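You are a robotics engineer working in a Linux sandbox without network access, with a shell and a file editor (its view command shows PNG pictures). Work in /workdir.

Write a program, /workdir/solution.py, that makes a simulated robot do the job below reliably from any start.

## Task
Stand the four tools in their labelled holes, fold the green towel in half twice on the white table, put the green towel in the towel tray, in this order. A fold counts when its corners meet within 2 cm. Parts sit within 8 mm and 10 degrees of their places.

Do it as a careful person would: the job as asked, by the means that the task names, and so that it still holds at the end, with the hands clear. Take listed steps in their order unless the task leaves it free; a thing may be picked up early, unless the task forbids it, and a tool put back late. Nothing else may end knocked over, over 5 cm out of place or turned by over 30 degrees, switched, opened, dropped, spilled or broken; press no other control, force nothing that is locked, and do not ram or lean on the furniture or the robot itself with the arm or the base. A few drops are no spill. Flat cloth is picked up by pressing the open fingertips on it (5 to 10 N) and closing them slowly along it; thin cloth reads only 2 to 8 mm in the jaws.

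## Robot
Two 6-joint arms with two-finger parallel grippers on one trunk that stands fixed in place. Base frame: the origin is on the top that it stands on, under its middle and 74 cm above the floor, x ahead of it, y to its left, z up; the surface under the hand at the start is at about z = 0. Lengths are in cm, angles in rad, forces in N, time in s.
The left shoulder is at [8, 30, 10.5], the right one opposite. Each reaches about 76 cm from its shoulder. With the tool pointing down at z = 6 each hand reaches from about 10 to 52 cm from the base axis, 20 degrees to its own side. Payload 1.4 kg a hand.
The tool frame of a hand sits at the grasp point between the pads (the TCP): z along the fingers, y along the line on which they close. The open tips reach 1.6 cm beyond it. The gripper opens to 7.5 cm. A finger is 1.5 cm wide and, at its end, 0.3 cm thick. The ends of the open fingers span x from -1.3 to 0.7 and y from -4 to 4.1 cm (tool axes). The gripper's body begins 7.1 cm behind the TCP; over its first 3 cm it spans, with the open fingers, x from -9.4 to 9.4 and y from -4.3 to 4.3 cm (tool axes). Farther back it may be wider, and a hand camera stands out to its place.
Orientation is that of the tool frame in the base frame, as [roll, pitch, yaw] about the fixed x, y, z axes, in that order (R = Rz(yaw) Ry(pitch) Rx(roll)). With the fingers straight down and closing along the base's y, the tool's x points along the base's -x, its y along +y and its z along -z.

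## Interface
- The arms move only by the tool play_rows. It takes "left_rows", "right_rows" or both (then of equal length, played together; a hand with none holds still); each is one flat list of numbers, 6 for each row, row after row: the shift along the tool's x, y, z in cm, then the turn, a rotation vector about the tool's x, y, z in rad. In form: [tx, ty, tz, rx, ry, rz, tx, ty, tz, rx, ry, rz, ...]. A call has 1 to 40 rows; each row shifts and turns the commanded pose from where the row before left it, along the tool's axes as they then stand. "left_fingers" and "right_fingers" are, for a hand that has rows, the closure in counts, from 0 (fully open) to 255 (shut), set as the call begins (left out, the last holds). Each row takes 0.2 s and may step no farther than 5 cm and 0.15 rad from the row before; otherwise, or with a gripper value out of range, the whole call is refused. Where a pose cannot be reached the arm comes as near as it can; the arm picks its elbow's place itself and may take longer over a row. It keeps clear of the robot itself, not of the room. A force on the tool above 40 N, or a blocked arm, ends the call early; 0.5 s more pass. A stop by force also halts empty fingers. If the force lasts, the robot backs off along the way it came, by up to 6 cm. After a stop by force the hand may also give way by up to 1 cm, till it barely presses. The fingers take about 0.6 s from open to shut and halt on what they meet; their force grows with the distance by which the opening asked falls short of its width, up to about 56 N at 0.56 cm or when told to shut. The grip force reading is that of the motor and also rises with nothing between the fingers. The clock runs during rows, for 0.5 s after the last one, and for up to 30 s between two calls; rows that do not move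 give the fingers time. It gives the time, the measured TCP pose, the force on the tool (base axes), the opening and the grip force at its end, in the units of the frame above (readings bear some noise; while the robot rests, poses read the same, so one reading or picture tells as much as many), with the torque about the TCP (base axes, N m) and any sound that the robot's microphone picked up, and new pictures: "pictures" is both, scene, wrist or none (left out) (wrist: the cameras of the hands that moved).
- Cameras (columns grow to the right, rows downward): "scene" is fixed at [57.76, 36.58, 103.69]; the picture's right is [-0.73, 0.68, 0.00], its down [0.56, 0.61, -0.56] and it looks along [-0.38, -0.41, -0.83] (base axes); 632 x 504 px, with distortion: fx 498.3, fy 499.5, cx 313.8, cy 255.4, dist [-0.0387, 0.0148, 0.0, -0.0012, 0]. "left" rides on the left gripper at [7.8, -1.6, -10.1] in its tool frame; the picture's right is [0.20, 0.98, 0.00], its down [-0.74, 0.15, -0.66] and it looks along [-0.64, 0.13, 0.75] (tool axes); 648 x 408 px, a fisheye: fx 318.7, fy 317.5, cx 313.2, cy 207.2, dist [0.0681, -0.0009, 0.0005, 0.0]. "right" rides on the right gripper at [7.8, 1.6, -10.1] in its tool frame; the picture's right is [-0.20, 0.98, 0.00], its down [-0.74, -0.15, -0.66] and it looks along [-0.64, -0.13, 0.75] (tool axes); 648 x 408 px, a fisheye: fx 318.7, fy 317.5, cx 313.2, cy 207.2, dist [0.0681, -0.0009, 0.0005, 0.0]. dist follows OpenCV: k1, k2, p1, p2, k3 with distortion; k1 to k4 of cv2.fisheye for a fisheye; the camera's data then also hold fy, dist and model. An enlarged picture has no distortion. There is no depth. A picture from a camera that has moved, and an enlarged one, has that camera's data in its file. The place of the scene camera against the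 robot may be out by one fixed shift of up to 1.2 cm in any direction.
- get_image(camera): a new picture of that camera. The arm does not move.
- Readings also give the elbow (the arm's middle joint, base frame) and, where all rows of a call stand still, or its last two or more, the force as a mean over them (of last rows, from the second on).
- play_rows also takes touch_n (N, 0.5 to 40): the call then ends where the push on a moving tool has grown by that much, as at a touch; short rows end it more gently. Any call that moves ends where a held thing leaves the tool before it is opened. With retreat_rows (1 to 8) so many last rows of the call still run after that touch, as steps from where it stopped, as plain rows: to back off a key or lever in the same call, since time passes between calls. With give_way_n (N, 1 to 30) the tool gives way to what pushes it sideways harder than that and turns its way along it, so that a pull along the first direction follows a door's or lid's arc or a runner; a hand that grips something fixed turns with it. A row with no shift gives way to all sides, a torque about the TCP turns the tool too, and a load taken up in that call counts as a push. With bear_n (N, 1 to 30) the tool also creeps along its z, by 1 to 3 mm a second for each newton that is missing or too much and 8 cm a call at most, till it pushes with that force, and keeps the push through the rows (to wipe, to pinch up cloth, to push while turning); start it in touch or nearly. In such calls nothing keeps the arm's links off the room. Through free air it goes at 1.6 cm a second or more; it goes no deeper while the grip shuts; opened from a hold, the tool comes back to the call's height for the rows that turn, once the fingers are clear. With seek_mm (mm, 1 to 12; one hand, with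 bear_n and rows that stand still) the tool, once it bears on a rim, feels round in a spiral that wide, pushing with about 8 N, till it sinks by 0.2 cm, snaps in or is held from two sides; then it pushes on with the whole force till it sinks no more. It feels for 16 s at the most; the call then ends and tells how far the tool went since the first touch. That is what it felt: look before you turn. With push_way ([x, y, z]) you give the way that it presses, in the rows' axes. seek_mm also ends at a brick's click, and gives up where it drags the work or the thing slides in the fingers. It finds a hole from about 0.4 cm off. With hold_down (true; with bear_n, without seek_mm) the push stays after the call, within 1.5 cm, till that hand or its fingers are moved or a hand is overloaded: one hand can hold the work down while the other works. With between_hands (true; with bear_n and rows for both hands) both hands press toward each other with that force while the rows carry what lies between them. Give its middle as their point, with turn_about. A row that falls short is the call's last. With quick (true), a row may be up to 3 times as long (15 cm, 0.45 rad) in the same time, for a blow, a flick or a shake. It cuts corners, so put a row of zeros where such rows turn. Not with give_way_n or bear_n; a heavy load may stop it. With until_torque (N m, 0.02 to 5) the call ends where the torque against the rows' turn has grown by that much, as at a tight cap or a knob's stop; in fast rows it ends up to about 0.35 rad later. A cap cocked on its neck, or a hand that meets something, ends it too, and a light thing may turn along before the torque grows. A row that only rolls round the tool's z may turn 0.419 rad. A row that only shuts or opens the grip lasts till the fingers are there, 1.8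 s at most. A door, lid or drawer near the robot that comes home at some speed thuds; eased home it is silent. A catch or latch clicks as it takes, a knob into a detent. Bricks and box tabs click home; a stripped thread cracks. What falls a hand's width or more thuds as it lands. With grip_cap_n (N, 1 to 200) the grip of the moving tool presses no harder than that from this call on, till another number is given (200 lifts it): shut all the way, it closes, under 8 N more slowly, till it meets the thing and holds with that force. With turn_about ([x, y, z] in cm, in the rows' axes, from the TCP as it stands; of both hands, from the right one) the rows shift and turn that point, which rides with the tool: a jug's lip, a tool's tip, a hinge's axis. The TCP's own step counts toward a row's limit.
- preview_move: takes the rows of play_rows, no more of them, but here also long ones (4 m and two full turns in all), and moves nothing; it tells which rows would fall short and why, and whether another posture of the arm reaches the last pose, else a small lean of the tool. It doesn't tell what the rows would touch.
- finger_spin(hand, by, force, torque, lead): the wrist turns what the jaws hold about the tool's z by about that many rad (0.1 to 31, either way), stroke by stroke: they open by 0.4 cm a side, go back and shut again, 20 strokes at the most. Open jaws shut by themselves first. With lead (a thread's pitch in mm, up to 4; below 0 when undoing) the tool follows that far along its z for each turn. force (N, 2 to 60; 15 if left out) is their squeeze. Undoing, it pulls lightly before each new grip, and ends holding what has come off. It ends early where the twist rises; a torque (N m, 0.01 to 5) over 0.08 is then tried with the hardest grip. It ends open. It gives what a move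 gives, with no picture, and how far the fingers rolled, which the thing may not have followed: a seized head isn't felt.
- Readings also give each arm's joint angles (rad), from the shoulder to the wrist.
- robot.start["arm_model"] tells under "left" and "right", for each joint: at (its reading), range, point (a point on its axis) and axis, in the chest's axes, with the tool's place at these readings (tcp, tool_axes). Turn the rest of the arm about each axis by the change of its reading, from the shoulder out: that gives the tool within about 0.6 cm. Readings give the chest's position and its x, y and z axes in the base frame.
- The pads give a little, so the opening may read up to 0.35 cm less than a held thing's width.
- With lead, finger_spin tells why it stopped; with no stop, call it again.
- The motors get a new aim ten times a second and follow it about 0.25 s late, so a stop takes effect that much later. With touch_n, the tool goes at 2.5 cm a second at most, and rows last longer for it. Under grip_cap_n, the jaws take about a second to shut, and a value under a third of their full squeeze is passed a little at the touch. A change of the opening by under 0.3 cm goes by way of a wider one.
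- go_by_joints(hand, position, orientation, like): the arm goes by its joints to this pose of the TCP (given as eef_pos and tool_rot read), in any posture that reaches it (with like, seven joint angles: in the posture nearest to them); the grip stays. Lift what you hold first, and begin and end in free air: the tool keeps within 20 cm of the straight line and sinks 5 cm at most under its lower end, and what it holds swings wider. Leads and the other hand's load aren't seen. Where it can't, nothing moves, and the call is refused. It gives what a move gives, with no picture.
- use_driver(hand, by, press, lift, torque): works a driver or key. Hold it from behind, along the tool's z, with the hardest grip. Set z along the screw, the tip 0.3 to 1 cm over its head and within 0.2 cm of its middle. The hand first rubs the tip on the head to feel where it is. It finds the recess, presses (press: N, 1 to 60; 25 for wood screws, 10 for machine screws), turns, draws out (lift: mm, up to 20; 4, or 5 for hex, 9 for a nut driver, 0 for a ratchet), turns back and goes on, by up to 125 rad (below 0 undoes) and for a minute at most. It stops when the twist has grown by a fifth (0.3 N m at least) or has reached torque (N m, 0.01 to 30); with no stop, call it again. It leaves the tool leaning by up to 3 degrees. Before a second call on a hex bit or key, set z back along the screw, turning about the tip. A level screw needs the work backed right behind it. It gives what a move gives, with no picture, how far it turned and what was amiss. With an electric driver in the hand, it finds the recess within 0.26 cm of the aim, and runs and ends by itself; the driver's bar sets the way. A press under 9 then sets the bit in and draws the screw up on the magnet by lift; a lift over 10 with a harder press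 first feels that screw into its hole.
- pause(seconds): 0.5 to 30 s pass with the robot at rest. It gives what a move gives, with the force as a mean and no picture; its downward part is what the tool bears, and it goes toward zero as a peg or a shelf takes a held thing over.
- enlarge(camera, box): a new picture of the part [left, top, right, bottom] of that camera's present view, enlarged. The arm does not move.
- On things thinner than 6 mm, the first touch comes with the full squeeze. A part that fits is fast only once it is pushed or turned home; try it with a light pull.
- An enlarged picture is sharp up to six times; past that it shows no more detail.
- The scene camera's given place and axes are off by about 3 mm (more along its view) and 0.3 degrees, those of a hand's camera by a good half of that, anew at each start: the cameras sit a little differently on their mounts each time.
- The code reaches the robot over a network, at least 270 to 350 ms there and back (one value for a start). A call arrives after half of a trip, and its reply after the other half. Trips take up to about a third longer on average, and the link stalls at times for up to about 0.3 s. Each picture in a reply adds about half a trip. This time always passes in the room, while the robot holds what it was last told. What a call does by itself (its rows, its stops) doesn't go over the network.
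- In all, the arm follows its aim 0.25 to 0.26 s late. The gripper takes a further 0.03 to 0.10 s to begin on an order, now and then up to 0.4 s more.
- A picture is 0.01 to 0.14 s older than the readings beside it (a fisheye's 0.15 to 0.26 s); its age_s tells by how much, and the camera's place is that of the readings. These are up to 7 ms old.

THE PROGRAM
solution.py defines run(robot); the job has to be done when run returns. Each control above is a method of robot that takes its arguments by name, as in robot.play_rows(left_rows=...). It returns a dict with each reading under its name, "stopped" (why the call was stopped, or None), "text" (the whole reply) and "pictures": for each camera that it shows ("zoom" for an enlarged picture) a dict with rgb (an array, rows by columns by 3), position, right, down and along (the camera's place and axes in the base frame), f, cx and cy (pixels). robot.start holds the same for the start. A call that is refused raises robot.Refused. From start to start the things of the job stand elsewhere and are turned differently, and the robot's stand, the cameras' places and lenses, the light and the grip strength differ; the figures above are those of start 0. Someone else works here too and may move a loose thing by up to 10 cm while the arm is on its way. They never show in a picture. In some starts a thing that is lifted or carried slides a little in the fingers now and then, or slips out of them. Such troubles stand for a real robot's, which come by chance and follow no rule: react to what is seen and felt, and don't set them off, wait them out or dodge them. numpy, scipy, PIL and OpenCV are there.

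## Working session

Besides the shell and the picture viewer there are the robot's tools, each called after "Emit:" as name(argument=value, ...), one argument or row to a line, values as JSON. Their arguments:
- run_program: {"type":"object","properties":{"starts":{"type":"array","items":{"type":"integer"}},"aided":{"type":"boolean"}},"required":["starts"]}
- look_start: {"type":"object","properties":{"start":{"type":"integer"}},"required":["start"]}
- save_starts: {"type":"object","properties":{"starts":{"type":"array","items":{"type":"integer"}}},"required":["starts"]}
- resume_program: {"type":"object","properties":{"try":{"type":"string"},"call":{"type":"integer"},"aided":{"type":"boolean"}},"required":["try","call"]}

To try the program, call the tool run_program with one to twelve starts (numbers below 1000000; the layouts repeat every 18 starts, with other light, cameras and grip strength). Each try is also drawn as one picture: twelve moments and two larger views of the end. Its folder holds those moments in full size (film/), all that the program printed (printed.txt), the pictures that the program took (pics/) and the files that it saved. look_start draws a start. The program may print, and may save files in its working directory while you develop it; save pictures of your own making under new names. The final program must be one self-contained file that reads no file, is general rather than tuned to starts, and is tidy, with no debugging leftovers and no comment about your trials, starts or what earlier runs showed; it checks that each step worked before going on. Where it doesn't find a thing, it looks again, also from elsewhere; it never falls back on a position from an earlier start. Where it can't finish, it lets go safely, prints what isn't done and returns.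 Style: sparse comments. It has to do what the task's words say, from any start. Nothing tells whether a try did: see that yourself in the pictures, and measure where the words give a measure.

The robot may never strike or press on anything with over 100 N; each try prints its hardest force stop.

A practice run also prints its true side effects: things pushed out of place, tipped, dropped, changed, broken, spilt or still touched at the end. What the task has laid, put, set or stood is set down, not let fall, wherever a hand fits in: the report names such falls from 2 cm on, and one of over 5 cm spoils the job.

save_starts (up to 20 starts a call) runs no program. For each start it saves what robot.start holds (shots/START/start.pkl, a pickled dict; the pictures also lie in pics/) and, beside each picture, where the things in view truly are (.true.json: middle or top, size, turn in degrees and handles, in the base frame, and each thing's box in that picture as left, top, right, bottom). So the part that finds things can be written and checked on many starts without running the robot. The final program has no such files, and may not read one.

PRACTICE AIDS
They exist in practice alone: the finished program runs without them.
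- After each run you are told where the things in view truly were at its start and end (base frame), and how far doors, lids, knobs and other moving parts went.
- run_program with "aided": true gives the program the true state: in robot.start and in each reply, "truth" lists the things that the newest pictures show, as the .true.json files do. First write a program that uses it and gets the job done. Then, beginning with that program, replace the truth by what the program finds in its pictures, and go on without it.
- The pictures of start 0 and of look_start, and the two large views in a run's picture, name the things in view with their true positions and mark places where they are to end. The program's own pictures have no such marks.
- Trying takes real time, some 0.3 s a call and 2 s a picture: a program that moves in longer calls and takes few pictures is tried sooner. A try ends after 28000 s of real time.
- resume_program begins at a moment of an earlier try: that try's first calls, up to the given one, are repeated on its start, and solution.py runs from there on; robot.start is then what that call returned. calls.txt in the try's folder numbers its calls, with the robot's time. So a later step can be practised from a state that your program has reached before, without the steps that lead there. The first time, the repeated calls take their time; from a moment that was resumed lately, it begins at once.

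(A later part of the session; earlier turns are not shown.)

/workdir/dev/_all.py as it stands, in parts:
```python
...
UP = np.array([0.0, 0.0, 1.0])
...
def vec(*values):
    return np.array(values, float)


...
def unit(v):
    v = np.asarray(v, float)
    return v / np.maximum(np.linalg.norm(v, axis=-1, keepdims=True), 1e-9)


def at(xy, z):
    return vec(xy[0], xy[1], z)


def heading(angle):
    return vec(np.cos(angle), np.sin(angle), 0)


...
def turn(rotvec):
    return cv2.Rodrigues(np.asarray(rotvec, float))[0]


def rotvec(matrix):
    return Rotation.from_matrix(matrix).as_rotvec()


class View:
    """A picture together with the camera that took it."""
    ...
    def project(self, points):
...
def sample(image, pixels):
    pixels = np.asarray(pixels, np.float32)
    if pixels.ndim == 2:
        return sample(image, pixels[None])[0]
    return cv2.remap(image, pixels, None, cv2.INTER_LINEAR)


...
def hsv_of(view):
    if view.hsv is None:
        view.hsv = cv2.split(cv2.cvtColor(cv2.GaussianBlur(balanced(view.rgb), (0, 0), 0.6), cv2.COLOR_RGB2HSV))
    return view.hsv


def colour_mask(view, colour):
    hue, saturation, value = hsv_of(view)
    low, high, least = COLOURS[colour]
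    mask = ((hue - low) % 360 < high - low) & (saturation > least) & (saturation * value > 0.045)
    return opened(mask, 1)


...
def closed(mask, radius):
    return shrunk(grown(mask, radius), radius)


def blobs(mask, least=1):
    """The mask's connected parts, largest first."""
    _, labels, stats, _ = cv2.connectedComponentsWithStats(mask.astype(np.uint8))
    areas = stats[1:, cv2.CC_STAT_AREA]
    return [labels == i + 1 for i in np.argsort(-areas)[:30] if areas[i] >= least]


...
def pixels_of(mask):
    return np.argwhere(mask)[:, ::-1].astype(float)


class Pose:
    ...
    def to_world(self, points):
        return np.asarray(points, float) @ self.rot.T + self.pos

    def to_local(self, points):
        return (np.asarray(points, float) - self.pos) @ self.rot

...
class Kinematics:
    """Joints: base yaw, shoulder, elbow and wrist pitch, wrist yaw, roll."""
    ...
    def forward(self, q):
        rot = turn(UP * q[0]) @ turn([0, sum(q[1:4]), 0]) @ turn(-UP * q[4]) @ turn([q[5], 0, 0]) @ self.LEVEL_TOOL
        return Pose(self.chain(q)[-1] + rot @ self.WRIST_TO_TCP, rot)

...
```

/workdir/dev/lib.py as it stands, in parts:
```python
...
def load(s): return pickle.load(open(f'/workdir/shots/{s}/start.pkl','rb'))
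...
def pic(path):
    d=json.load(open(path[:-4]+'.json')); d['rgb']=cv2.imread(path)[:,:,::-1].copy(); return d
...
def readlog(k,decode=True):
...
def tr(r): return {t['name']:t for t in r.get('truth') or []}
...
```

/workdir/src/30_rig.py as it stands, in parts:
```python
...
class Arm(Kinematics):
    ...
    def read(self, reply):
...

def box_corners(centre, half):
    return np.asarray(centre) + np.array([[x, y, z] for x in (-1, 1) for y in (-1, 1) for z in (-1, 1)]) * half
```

View /workdir/v/a.png

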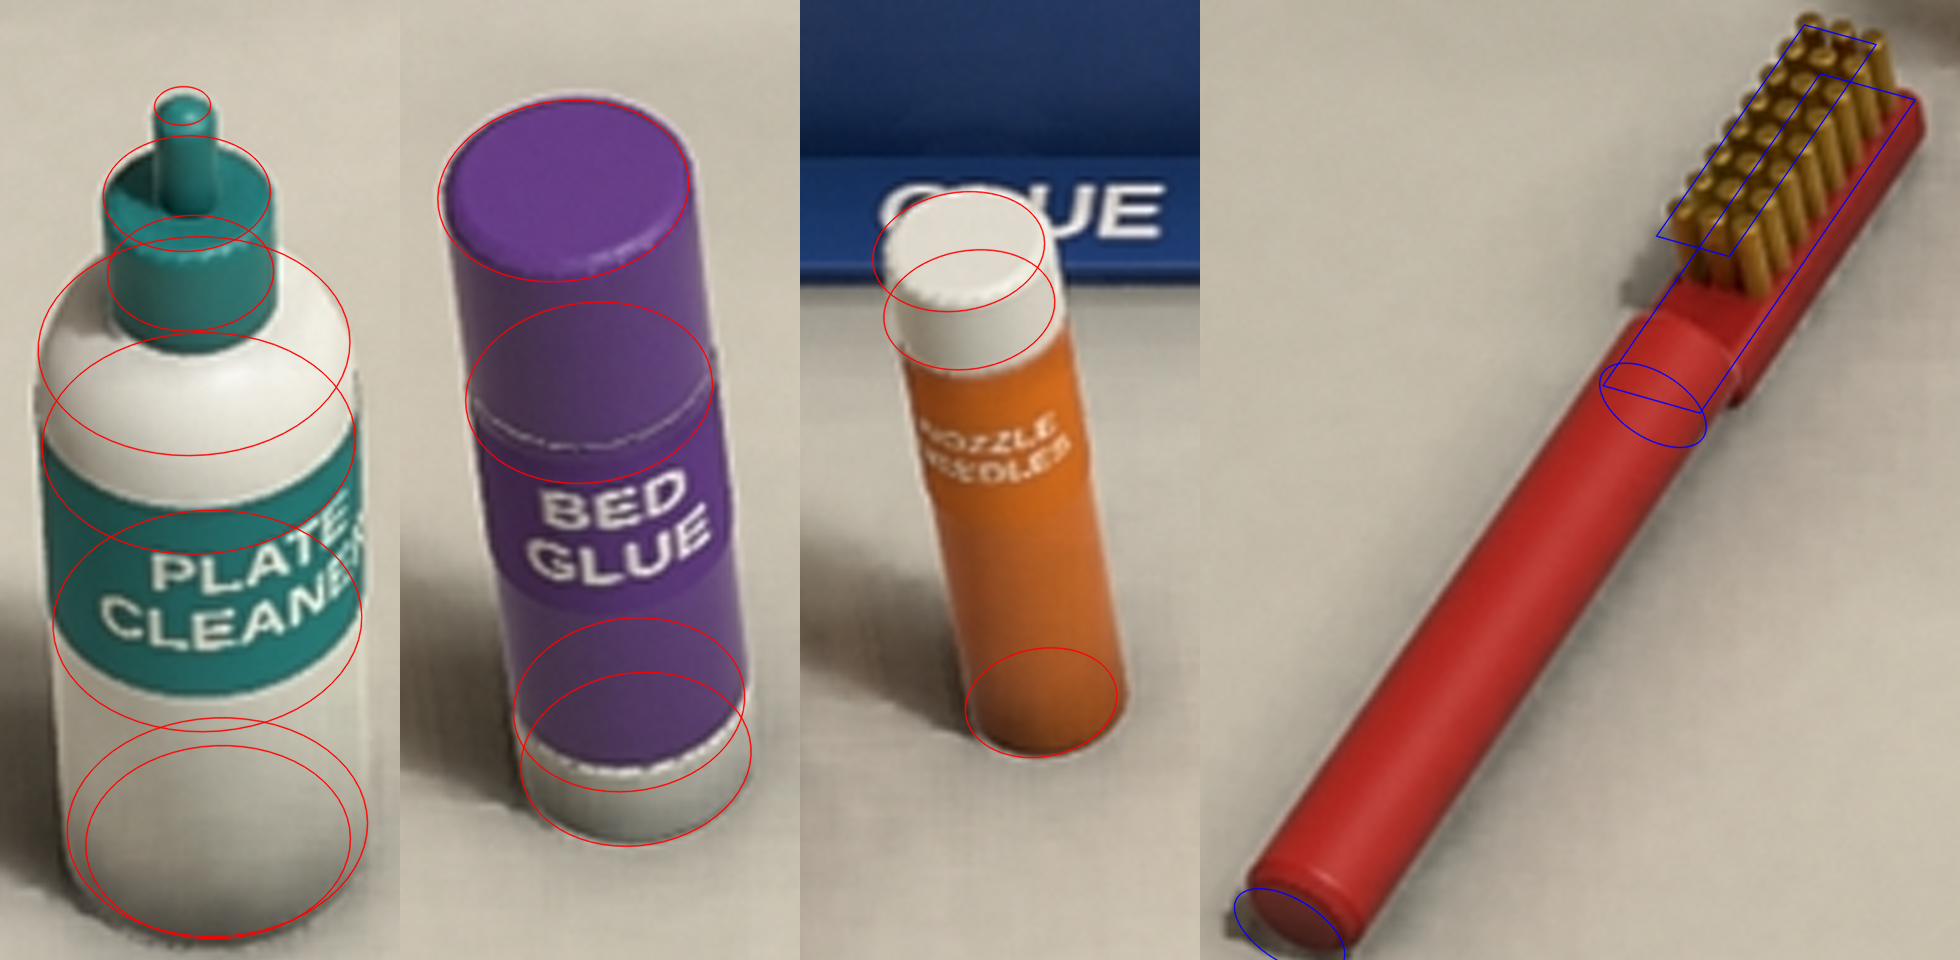

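```bash
cd /workdir && cat > src/22_fit.py <<'E'
def lathe(*rings):
    """Points of a round, convex solid from (height, radius) pairs."""
    angles = np.linspace(0, 2 * np.pi, 20, endpoint=False)
    return np.array([[r * np.cos(a), r * np.sin(a), z] for z, r in rings for a in angles])


def box_corners(centre, half):
    return np.asarray(centre) + np.array([[x, y, z] for x in (-1, 1) for y in (-1, 1) for z in (-1, 1)]) * half


def beyond_hull(corners, points):
    """Signed distance of 2-D points from the convex hull of corners, negative inside."""
    hull = corners[cv2.convexHull(corners.astype(np.float32), returnPoints=False)[:, 0]]
    edges = unit(np.roll(hull, -1, 0) - hull)
    normals = np.c_[edges[:, 1], -edges[:, 0]]
    return (points @ normals.T - (hull * normals).sum(1)).max(-1)


class Silhouette:
    """Compares convex solids, listed back to front with their coloured share, with a colour mask."""

    def __init__(self, view, solids, mask, hidden):
        self.view, self.solids, self.mask, self.hidden = view, solids, mask, hidden

    def drawn(self, pose, pixels, blur):
        shade = np.zeros(len(pixels))
        for points, coloured in self.solids:
            cover = 0.5 - 0.5 * np.tanh(0.85 * beyond_hull(self.view.project(pose.to_world(points)), pixels) / blur)
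            shade += cover * (coloured - shade)
        return shade

    def surroundings(self, pose, margin):
        corners = self.view.project(pose.to_world(np.vstack([points for points, _ in self.solids])))
        low, high = np.clip([corners.min(0) - margin, corners.max(0) + margin], 0, self.view.size - 1)
        return low + np.random.default_rng(0).random((9000, 2)) * (high - low)

    def errors_near(self, pose, blur):
        pixels = self.surroundings(pose, 3 * blur + 3)
        known = sample(cv2.GaussianBlur((~self.hidden).astype(np.float32), (0, 0), blur), pixels)
        seen = sample(cv2.GaussianBlur((self.mask & ~self.hidden).astype(np.float32), (0, 0), blur), pixels)
        seen, drawn = seen / np.maximum(known, 0.1), self.drawn(pose, pixels, blur)
        telling = np.flatnonzero((known > 0.8) & (abs(seen + drawn - 1) < 0.94))[:900]
        weight = 30 / np.sqrt(len(telling) + 50)
        return lambda p: weight * (self.drawn(p, pixels[telling], blur) - seen[telling])

    def agreement(self, pose):
        """Overlap of model and mask, and the share of the model that is in sight."""
        pixels = self.surroundings(pose, 3)
        column, row = np.round(pixels).astype(int).T
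        drawn, seen, known = self.drawn(pose, pixels, 1.0) > 0.5, self.mask[row, column], ~self.hidden[row, column]
        both = (drawn & seen & known).sum()
        return both / (((drawn | seen) & known).sum() + 1), both / (drawn.sum() + 1)


def fit_pose(cues, guess, spread, blurs=(6, 3, 1.5), start=None):
    """The pose that suits the cues; spread is the guess's doubt along and about x, y, z (0 is fixed)."""
    spread = np.asarray(spread, float)
    free = spread > 0

    def pose_of(x):
        change = np.zeros(6)
        change[free] = x * spread[free]
        return Pose(guess.pos + change[:3], turn(change[3:]) @ guess.rot)

    start = start or guess
    x = np.r_[start.pos - guess.pos, rotvec(start.rot @ guess.rot.T)][free] / spread[free]
    for blur in blurs:
        terms = [cue.errors_near(pose_of(x), blur) for cue in cues]
        x = x + least_squares(lambda d: np.concatenate([x + d] + [term(pose_of(x + d)) for term in terms]),
                              np.zeros_like(x), max_nfev=12, xtol=1e-3, ftol=1e-3).x
    return pose_of(x)


E
python3 - <<'E'
import re
s=open('/workdir/src/30_rig.py').read()
s=s[:s.index('def box_corners')]
open('/workdir/src/30_rig.py','w').write(s)
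E
cat > src/40_things.py <<'E'
class Tool:
    """Its frame sits in the middle of its foot, z along the tool."""

    def __init__(self, name, colour, radius, length, solids, grip, hole):
        self.name, self.colour, self.radius, self.length = name, colour, radius, length
        self.solids, self.grip, self.hole = solids, grip, hole
        self.points = np.vstack([points for points, _ in solids])
        self.colour_middle = np.mean(next(points for points, coloured in solids if coloured), 0)


CLEANER = Tool("plate cleaner", "teal", 1.75, 11.6,
               [(lathe((0, 1.5), (0.3, 1.75), (4.15, 1.75)), 0), (lathe((4.15, 1.75), (7.1, 1.75)), 1),
                (lathe((7.1, 1.75), (7.7, 1.7), (8.3, 1.35), (8.7, 0.9)), 0), (lathe((8.7, 0.92), (10.05, 0.92)), 1),
                (lathe((10.05, 0.33), (11.3, 0.33), (11.6, 0.1)), 1)], 7.0, 0)
GLUE = Tool("bed glue", "purple", 1.3, 9.2,
            [(lathe((0, 1.3), (1.4, 1.3)), 0), (lathe((1.4, 1.3), (9.05, 1.3), (9.2, 1.15)), 1)], 7.6, 1)
NEEDLES = Tool("needle tube", "orange", 0.9, 7.4,
               [(lathe((0, 0.75), (0.15, 0.9), (6.35, 0.9)), 1), (lathe((6.35, 0.95), (7.4, 0.95)), 0)], 6.3, 2)
BRUSH = Tool("brush", "red", 0.7, 13.0,
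             [(lathe((0, 0.55), (0.15, 0.7), (9.0, 0.7)), 1), (box_corners([-0.35, 0, 11], [0.35, 0.65, 2]), 1),
              (box_corners([0.6, 0, 11.15], [0.6, 0.5, 1.65]), 1)], 7.5, 3)
TOOLS = (NEEDLES, GLUE, CLEANER, BRUSH)

# Rack frame: on the table under the block's middle, x toward the labels, y from the widest hole to the narrowest.
RACK_TOP = 3.45
HOLES = np.array([[0, y, RACK_TOP] for y in (-6.72, -1.87, 2.63, 7.03)])
HOLE_RADII = (1.9, 1.45, 1.06, 0.86)
RACK_SOLIDS = [(box_corners([0.95, 0, 0.15], [3.38, 9.75, 0.15]), 1),
               (np.vstack([box_corners([0, 0, RACK_TOP / 2], half + (RACK_TOP / 2,))
                           for half in ((2.4, 8.95), (2.1, 9.25))]), 1)]


E
cat > dev/a9.py <<'E'
from lib import *
k=int(sys.argv[1]); L=readlog(k); T=tr(L[0][3])
def tpose(t):
    if t['tilt']==0: return Pose(at(t['centre'],0),np.eye(3))
    z=heading(np.radians(t['yaw']-90)); return Pose(at(t['centre'],.7)-6.5*z,np.column_stack([UP,np.cross(z,UP),z]))
P={CLEANER:tpose(T['plate cleaner bottle']),GLUE:tpose(T['bed glue tube']),NEEDLES:tpose(T['nozzle needle tube'])}
v=View(pic('../runs/002_start4/pics/001_zoom.png')); v.pos=v.pos-[0.12,0.0,0]
def rackcue(v):
    m=ndimage.binary_fill_holes(closed(colour_mask(v,'blue'),3)); return Silhouette(v,RACK_SOLIDS,m,(hsv_of(v)[2]<0.27)&~m)
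rack=fit_pose([rackcue(v)],Pose([15,-46,0],np.eye(3)),[2,2,0,0,0,.2]); print(rack.pos,rotvec(rack.rot))
arm=Arm('right',L[0][3]); out=[]; ims=[]
for n,name,kw,r in L:
    if name=='play_rows': prev=arm.joints
    arm.read(r)
    if name=='get_image' and n>19:
        v=View(r['pictures']['right']); o=arm.pose.pos
        c=rackcue(v); c.solids=[(rack.to_world(p)-o,k) for p,k in RACK_SOLIDS]; cues=[c]
        for t,p in P.items():
            m=closed(colour_mask(v,t.colour),2)
            if t is NEEDLES and m.any(): m=blobs(m)[0]
            cues.append(Silhouette(v,[(p.to_world(q)-o,k) for q,k in t.solids],m,(hsv_of(v)[2]<0.27)&~m))
        W=fit_pose(cues,Pose(o,np.eye(3)),[1,1,1,.1,.1,.1],(10,6,3,1.5,1.5))
        dp=W.to_local(o); dr=rotvec(W.rot.T); Rz=turn(-UP*arm.joints[0]); ag=np.array([c.agreement(W)[1] for c in cues])
        print(n,ag.round(1),arm.joints,np.sign(arm.joints-prev).astype(int),'dp',Rz@dp,'rot',np.degrees(Rz@dr).round(1))
        out.append((arm.joints,arm.joints-prev,dp,dr,ag))
pickle.dump(out,open('/tmp/o.pkl','wb'))
E
cd dev; time python3 a9.py 3
```

```text
[ 15.22 -46.41   0.  ] [ 0.  0. -0.]
21 [1.  0.8 0.  0.8] [-0.62 -0.53  0.48  1.38  0.05 -0.44] [-1 -1 -1  1  1 -1] dp [-0.31  0.32 -0.61] rot [ 1.7  0.3 -2.6]
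23 [1.  0.8 0.9 0.8] [ 0.04 -0.75  0.56  1.38  0.34 -0.14] [ 1 -1  1  0  1  1] dp [ 0.03 -0.12 -0.46] rot [ 0.9 -0.3 -2.1]
25 [1.  0.  0.9 0.8] [-0.78 -0.53  0.38  1.27 -0.18  0.55] [-1  1 -1 -1 -1  1] dp [ 0.39  0.16 -0.41] rot [ 1.4  3.  -2.4]
27 [0.9 0.7 0.8 0.8] [-0.96 -0.36  0.32  1.34 -0.18 -1.48] [-1  1 -1  1  1 -1] dp [-0.66  0.69 -0.42] rot [ 0.3  2.  -2.2]
29 [0.9 0.8 0.9 0.9] [ 0.11 -0.49  0.42  1.36  0.37  1.44] [ 1 -1  1  1  1  1] dp [ 0.04 -0.39 -0.07] rot [ 0.1  0.  -2.3]
31 [1.  0.  0.9 0.8] [-0.1  -0.41  0.27  1.46  0.4   0.71] [-1  1 -1  1  1 -1] dp [-0.02 -0.04 -0.23] rot [ 0.4 -0.6 -2.4]
33 [1.  0.  0.8 0.8] [-0.6  -0.29  0.28  1.39 -0.13  0.21] [-1  1  1 -1 -1 -1] dp [ 0.53  0.32 -0.3 ] rot [ 0.6  3.1 -2.5]
35 [0.9 0.8 0.9 0.9] [-0.32 -0.66  0.54  1.43  0.15  0.84] [ 1 -1  1  1  1  1] dp [-0.08 -0.22 -0.29] rot [ 1.   0.3 -2.2]
37 [1.  0.  0.9 0.8] [-0.92 -0.65  0.39  1.38 -0.27 -0.13] [-1  1 -1 -1 -1 -1] dp [-0.12  0.84 -0.31] rot [ 1.1  2.9 -3.6]
39 [0.6 0.8 0.9 0.8] [ 0.04 -0.07  0.13  1.42  0.21  1.6 ] [ 1  1 -1  1  1  1] dp [ 0.19 -0.41  0.03] rot [-0.3  0.3 -2.6]
41 [1.  1.  0.9 0.8] [ 0.19 -0.3   0.26  1.43  0.47  1.21] [ 1 -1  1  1  1 -1] dp [ 0.09 -0.35 -0.01] rot [-0.1 -0.3 -2.2]
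43 [1.  0.9 0.9 0.9] [ 0.27 -0.26  0.28  1.42  0.45  0.84] [ 1  1  1 -1 -1 -1] dp [-0.06 -0.22  0.05] rot [-0.3 -1.  -2.3]
45 [0.9 0.7 0.7 0.8] [-0.73 -0.46  0.22  1.47 -0.07 -0.95] [-1 -1 -1  1 -1 -1] dp [-0.06  0.36 -0.56] rot [ 1.3  2.3 -2. ]
47 [1.  0.  0.9 0.8] [-0.48 -0.    0.09  1.34 -0.06  0.7 ] [ 1  1 -1 -1  1  1] dp [ 0.06 -0.06 -0.16] rot [ 1.   1.1 -2.2]
49 [0.9 0.7 0.9 0.8] [-0.52 -0.51  0.36  1.45 -0.19 -0.72] [-1 -1  1  1 -1 -1] dp [-0.24  0.11 -0.43] rot [ 1.6  1.4 -1.9]
51 [0.8 0.8 0.9 0.9] [ 0.05 -0.35  0.36  1.38  0.29  1.41] [ 1  1  0 -1  1  1] dp [ 0.06 -0.38 -0.06] rot [ 0.   0.1 -2.4]
53 [1.  0.  0.9 0.8] [-0.4  -0.12  0.05  1.44  0.09  0.49] [-1  1 -1  1 -1 -1] dp [ 0.11  0.03 -0.32] rot [ 0.8  0.8 -2.3]
55 [0.9 0.7 0.9 0.8] [-0.18 -0.02  0.08  1.41  0.08  1.16] [ 1  1  1 -1 -1  1] dp [ 0.21 -0.29 -0.14] rot [ 0.1  0.7 -2.6]
57 [1.  0.7 0.4 0.8] [-0.18 -0.27  0.28  1.48  0.23  0.42] [ 1 -1  1  1  1 -1] dp [ 0.08 -0.04 -0.29] rot [ 0.3  0.1 -2.3]
59 [1.  0.  0.9 0.8] [-0.4   0.    0.12  1.39 -0.13  0.43] [-1  1 -1 -1 -1  1] dp [-0.13  0.13 -0.1 ] rot [ 0.6  0.6 -1.9]
61 [0.9 0.8 0.9 0.9] [ 0.24 -0.73  0.45  1.39  0.28  0.55] [ 1 -1  1  0  1  1] dp [-0.15 -0.27 -0.2 ] rot [ 0.6 -0.4 -2.1]
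63 [1.  0.8 0.9 0.8] [-0.93 -0.6   0.53  1.44 -0.39 -0.28] [-1  1  1  1 -1 -1] dp [-0.16  0.44 -0.28] rot [ 1.1  2.7 -2. ]
65 [0.9 0.  0.9 0.8] [-0.63 -0.34  0.3   1.45 -0.02  0.55] [ 1  1 -1  1  1  1] dp [ 0.41  0.14 -0.21] rot [ 0.3  2.5 -2.6]
67 [1.  0.7 0.8 0.8] [-0.74 -0.49  0.41  1.44 -0.29  0.14] [-1 -1  1 -1 -1 -1] dp [-0.03  0.23 -0.32] rot [ 1.   2.1 -2.2]
69 [1.  0.7 0.5 0.7] [-0.74 -0.29  0.13  1.44 -0.   -1.26] [ 1  1 -1  1  1 -1] dp [-0.16  0.66 -0.31] rot [ 0.3  2.  -2. ]
71 [0.9 0.8 0.9 0.9] [-0.39 -0.63  0.51  1.31 -0.17 -0.16] [ 1 -1  1 -1 -1  1] dp [ 0.01  0.22 -0.41] rot [ 0.9  1.4 -2.6]
73 [0.9 0.8 0.9 0.8] [-0.92 -0.55  0.45  1.38 -0.36 -0.9 ] [-1  1 -1  1 -1 -1] dp [-0.5   0.76 -0.46] rot [ 0.7  2.3 -2.7]
75 [0.8 0.8 0.9 0.3] [ 0.17 -0.79  0.57  1.42  0.    0.57] [ 1 -1  1  1  1  1] dp [-0.16 -0.21 -0.1 ] rot [ 0.7  0.2 -2.3]
77 [0.9 0.8 0.3 0.8] [-0.05 -0.47  0.44  1.44  0.42  0.12] [-1  1 -1  1  1 -1] dp [-0.03 -0.22 -0.29] rot [ 0.9 -0.5 -1.6]
79 [1.  0.9 0.9 0.8] [-0.13 -0.79  0.56  1.36  0.43  0.71] [-1 -1  1 -1  1  1] dp [-0.   -0.2  -0.44] rot [ 1.3 -0.8 -2.1]
real	0m13.113s
user	0m23.753s
sys	0m0.164s
```

```bash
cd /workdir && cat > dev/a10.py <<'E'
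from lib import *
out=pickle.load(open('/tmp/o.pkl','rb')); k=Kinematics(load(4)['arm_model']['right'])
import matplotlib; matplotlib.use('Agg'); import matplotlib.pyplot as plt
E
cd dev; python3 a10.py; cat > a10.py <<'E'
from lib import *
out=pickle.load(open('/tmp/o.pkl','rb')); k=Kinematics(load(4)['arm_model']['right'])
def J(q):
    p=k.forward(q); return np.array([np.r_[(a:=k.forward(q+1e-5*e)).pos-p.pos,rotvec(a.rot@p.rot.T)]/1e-5 for e in np.eye(6)]).T
for q,dq,dp,dr,ag in sorted(out,key=lambda o:o[0][0]):
    if ag.min()>.5: print(q,np.sign(dq).astype(int),np.degrees(np.linalg.solve(J(q),np.r_[dp,dr])).round(1), dp, np.degrees(dr).round(1))
E
python3 a10.py; python3 -c "import torch" ; python3 -c "import sklearn"; python3 -c "import numba"; which gcc g++ cc
```

```text
[-0.96 -0.36  0.32  1.34 -0.18 -1.48] [-1  1 -1  1  1 -1] [2.3 0.1 0.5 0.6 0.9 4.5] [ 0.19  0.94 -0.42] [ 1.8  0.9 -2.2]
[-0.93 -0.6   0.53  1.44 -0.39 -0.28] [-1  1  1  1 -1 -1] [ 0.4  1.1  0.5  0.  -0.5  2.8] [ 0.25  0.39 -0.28] [ 2.8  0.8 -2. ]
[-0.92 -0.55  0.45  1.38 -0.36 -0.9 ] [-1  1 -1  1 -1 -1] [ 2.6 -0.   1.  -0.6  0.8  5.6] [ 0.3   0.86 -0.46] [ 2.3  0.9 -2.7]
[-0.74 -0.49  0.41  1.44 -0.29  0.14] [-1 -1  1 -1 -1 -1] [-0.4  0.9  0.5  0.1 -0.6  2.1] [ 0.13  0.19 -0.32] [ 2.2  0.8 -2.2]
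[-0.73 -0.46  0.22  1.47 -0.07 -0.95] [-1 -1 -1  1 -1 -1] [ 0.4  1.6 -0.   0.6 -0.4  2.7] [ 0.2   0.31 -0.56] [ 2.5  0.9 -2. ]
[-0.52 -0.51  0.36  1.45 -0.19 -0.72] [-1 -1  1  1 -1 -1] [-1.3  0.4  0.7  0.1 -1.4  1.1] [-0.15  0.21 -0.43] [ 2.1  0.4 -1.9]
[-0.39 -0.63  0.51  1.31 -0.17 -0.16] [ 1 -1  1 -1 -1  1] [ 0.2  0.6  0.6 -0.4  0.2  3. ] [ 0.09  0.2  -0.41] [ 1.3  1.  -2.6]
[-0.32 -0.66  0.54  1.43  0.15  0.84] [ 1 -1  1  1  1  1] [-2.3 -0.2  0.8 -0.2 -1.   0.2] [-0.14 -0.18 -0.29] [ 1.1 -0.  -2.2]
[-0.18 -0.02  0.08  1.41  0.08  1.16] [ 1  1  1 -1 -1  1] [-0.6  0.8 -0.5  0.5  0.2  2. ] [ 0.15 -0.32 -0.14] [ 0.2  0.7 -2.6]
[-0.13 -0.79  0.56  1.36  0.43  0.71] [-1 -1  1 -1  1  1] [-2.7 -0.8  1.3 -1.2 -1.4  0.1] [-0.03 -0.19 -0.44] [ 1.2 -1.  -2.1]
[ 0.04 -0.07  0.13  1.42  0.21  1.6 ] [ 1  1 -1  1  1  1] [-0.6  0.7 -0.8  0.8  0.4  2.1] [ 0.2  -0.4   0.03] [-0.3  0.3 -2.6]
[ 0.04 -0.75  0.56  1.38  0.34 -0.14] [ 1 -1  1  0  1  1] [-1.9 -0.   0.9 -1.  -0.8  0.6] [ 0.04 -0.12 -0.46] [ 0.9 -0.3 -2.1]
[ 0.05 -0.35  0.36  1.38  0.29  1.41] [ 1  1  0 -1  1  1] [-0.9  0.4 -0.1  0.3  0.2  1.6] [ 0.08 -0.38 -0.06] [ 0.   0.1 -2.4]
[ 0.11 -0.49  0.42  1.36  0.37  1.44] [ 1 -1  1  1  1  1] [-0.9  0.4 -0.1  0.3  0.3  1.5] [ 0.08 -0.39 -0.07] [ 0.1  0.  -2.3]
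[ 0.19 -0.3   0.26  1.43  0.47  1.21] [ 1 -1  1  1  1 -1] [-0.7  0.4 -0.2  0.2  0.4  1.6] [ 0.15 -0.33 -0.01] [-0.1 -0.4 -2.2]
[ 0.24 -0.73  0.45  1.39  0.28  0.55] [ 1 -1  1  0  1  1] [-1.8 -0.6  0.7 -0.3 -0.5  0.5] [-0.08 -0.3  -0.2 ] [ 0.7 -0.2 -2.1]
[ 0.27 -0.26  0.28  1.42  0.45  0.84] [ 1  1  1 -1 -1 -1] [-0.5 -0.4  0.2  0.1  0.5  2. ] [ 0.   -0.23  0.05] [-0.  -1.  -2.3]Traceback (most recent call last):
  File "/workdir/dev/a10.py", line 3, in <module>
    import matplotlib; matplotlib.use('Agg'); import matplotlib.pyplot as plt
    ^^^^^^^^^^^^^^^^^
ModuleNotFoundError: No module named 'matplotlib'
Traceback (most recent call last):
  File "<string>", line 1, in <module>
    import torch
ModuleNotFoundError: No module named 'torch'
Traceback (most recent call last):
  File "<string>", line 1, in <module>
    import sklearn
ModuleNotFoundError: No module named 'sklearn'
Traceback (most recent call last):
  File "<string>", line 1, in <module>
    import numba
ModuleNotFoundError: No module named 'numba'
which: no gcc in (/usr/local/sbin:/usr/local/bin:/usr/sbin:/usr/bin:/sbin:/bin)
which: no g++ in (/usr/local/sbin:/usr/local/bin:/usr/sbin:/usr/bin:/sbin:/bin)
which: no cc in (/usr/local/sbin:/usr/local/bin:/usr/sbin:/usr/bin:/sbin:/bin)
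```

```bash
cd /workdir/dev; cat > a10.py <<'E'
from lib import *
out=[o for o in pickle.load(open('/tmp/o.pkl','rb')) if o[4].min()>.25]; k=Kinematics(load(4)['arm_model']['right'])
def J(q):
    p=k.forward(q); return np.array([np.r_[(a:=k.forward(q+1e-5*e)).pos-p.pos,rotvec(a.rot@p.rot.T)]/1e-5 for e in np.eye(6)]).T
sk=lambda v:np.cross(np.eye(3),v)
def blocks(q,dq):
    p=k.forward(q); j=J(q); Z=np.zeros((3,3)); I=np.eye(3)
    return dict(joint=j,back=j*np.sign(dq),scale=j*q,tool=np.block([[p.rot,Z],[Z,p.rot]]),toolp=np.vstack([p.rot,Z]),base=np.block([[I,-sk(p.pos-k.base)],[Z,I]]))
for use in (['joint'],['tool'],['joint','toolp'],['joint','tool'],['joint','tool','base'],['joint','tool','back'],['joint','tool','scale'],['joint','toolp','scale'],['joint','toolp','back']):
    A=[];b=[]
    for q,dq,dp,dr,ag in out:
        p=k.forward(q); W=np.block([[np.eye(3),-sk(vec(26,-42,3)-p.pos)],[np.zeros((3,3)),8*np.eye(3)]])
        B=blocks(q,dq); A.append(W@np.hstack([B[u] for u in use])); b.append(W@np.r_[dp,dr])
    A=np.vstack(A);b=np.concatenate(b); s=np.concatenate([dict(joint=[.02]*6,back=[.01]*6,scale=[.02]*6,tool=[.4]*3+[.03]*3,toolp=[.4]*3,base=[.3]*3+[.01]*3)[u] for u in use])
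    x=np.linalg.lstsq(np.vstack([A*s,.05*np.eye(len(s))]),np.r_[b,0*s],rcond=None)[0]*s
    print(use,(A@x-b).reshape(-1,6).std(0),'\n   ',np.where(s<.1,np.degrees(x),x))
for s in range(8):
  for h in ('left','right'):
    d=load(s); v=View(d['pictures'][h]); a=Arm(h,d); o=[]
    for y in (-3.9,3.9):
        e=v.project(a.pose.to_world([0.55,y,1.6])); c,r=e.astype(int); g=v.rgb[r-25:r+25,c-25:c+25].mean(2); m=blobs(g<(g.min()*.6+np.median(g)*.4))[0]
        px=pixels_of(m); t=px[px[:,1]<=px[:,1].min()+2].mean(0)+[c-25,r-25]; o+=list(t-e)
    print(s,h,np.round(o,1),end='  ')
  print()
E
python3 a10.py
```

```text
['joint'] [0.15 0.35 0.14 0.06 0.05 0.04] 
    [1.   0.22 0.49 0.27 0.81 2.62]
['tool'] [0.11 0.54 0.28 0.11 0.06 0.03] 
    [0.   0.2  0.27 0.1  0.01 2.35]
['joint', 'toolp'] [0.08 0.13 0.14 0.05 0.05 0.04] 
    [ 0.89 -0.03 -0.32  1.45  0.71  3.02 -0.4   0.1   0.51]
['joint', 'tool'] [0.08 0.13 0.14 0.05 0.05 0.03] 
    [ 0.84  0.4  -0.56  1.55  0.69  1.01 -0.27  0.19  0.5  -0.25 -0.46  2.  ]
['joint', 'tool', 'base'] [0.06 0.05 0.08 0.05 0.06 0.03] 
    [ 0.22  0.16 -0.09  1.72  0.79  0.84 -0.16  0.17 -0.03  0.01 -0.39  1.65  0.76  0.13 -0.41  0.76 -0.81  0.06]
['joint', 'tool', 'back'] [0.08 0.1  0.13 0.05 0.05 0.04] 
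    [ 0.91  0.48 -0.61  1.51  0.73  1.01 -0.21  0.17  0.5  -0.28 -0.47  2.04 -0.23 -0.18 -0.06 -0.02 -0.04 -0.24]
['joint', 'tool', 'scale'] [0.06 0.07 0.11 0.05 0.06 0.05] 
    [ 0.43  0.07  0.16 -0.12  0.73  0.99 -0.18  0.17  0.13 -0.36 -0.46  1.98 -1.11 -1.25 -0.15  0.54  0.01 -0.22]
['joint', 'toolp', 'scale'] [0.07 0.08 0.11 0.05 0.07 0.06] 
    [ 0.48 -0.36  0.76 -0.63  0.72  2.97 -0.31  0.12 -0.   -1.03 -1.04 -0.09  0.59  0.32 -0.26]
['joint', 'toolp', 'back'] [0.08 0.1  0.13 0.05 0.06 0.05] 
    [ 0.96  0.03 -0.33  1.36  0.74  3.06 -0.34  0.09  0.49 -0.22 -0.18 -0.06 -0.   -0.03 -0.24]
0 left [-2.4 -3.1  0.8 -1.6]  0 right [-1.2  7.9 -0.4  8.4]  
1 left [  4.6 -24.7  -5.9 -24.1]  1 right [-4.1 -2.3  1.6 -3.6]  
2 left [-5.9 -9.6  0.3  1.4]  2 right [ -3.4   1.5 -22.4 -24.6]  
3 left [-5.5  0.5 -3.5  0.6]  3 right [-1.8 -3.   5.3 -3.6]  
4 left [ 21.3 -22.2  -5.6 -24. ]  4 right [-6.8  3.1 -0.1  1.2]  
5 left [ 0.  -1.4 -6.2  5.9]  5 right [-2.4  1.4  0.3  0.1]  
6 left [ 15.2   2.8  -7.4 -24.8]  6 right [-2.7  2.2 -3.3  1.4]  
7 left [ -1.    5.3  -7.6 -24.4]  7 right [-2.2 -0.4 -0.4  0.2]  
```

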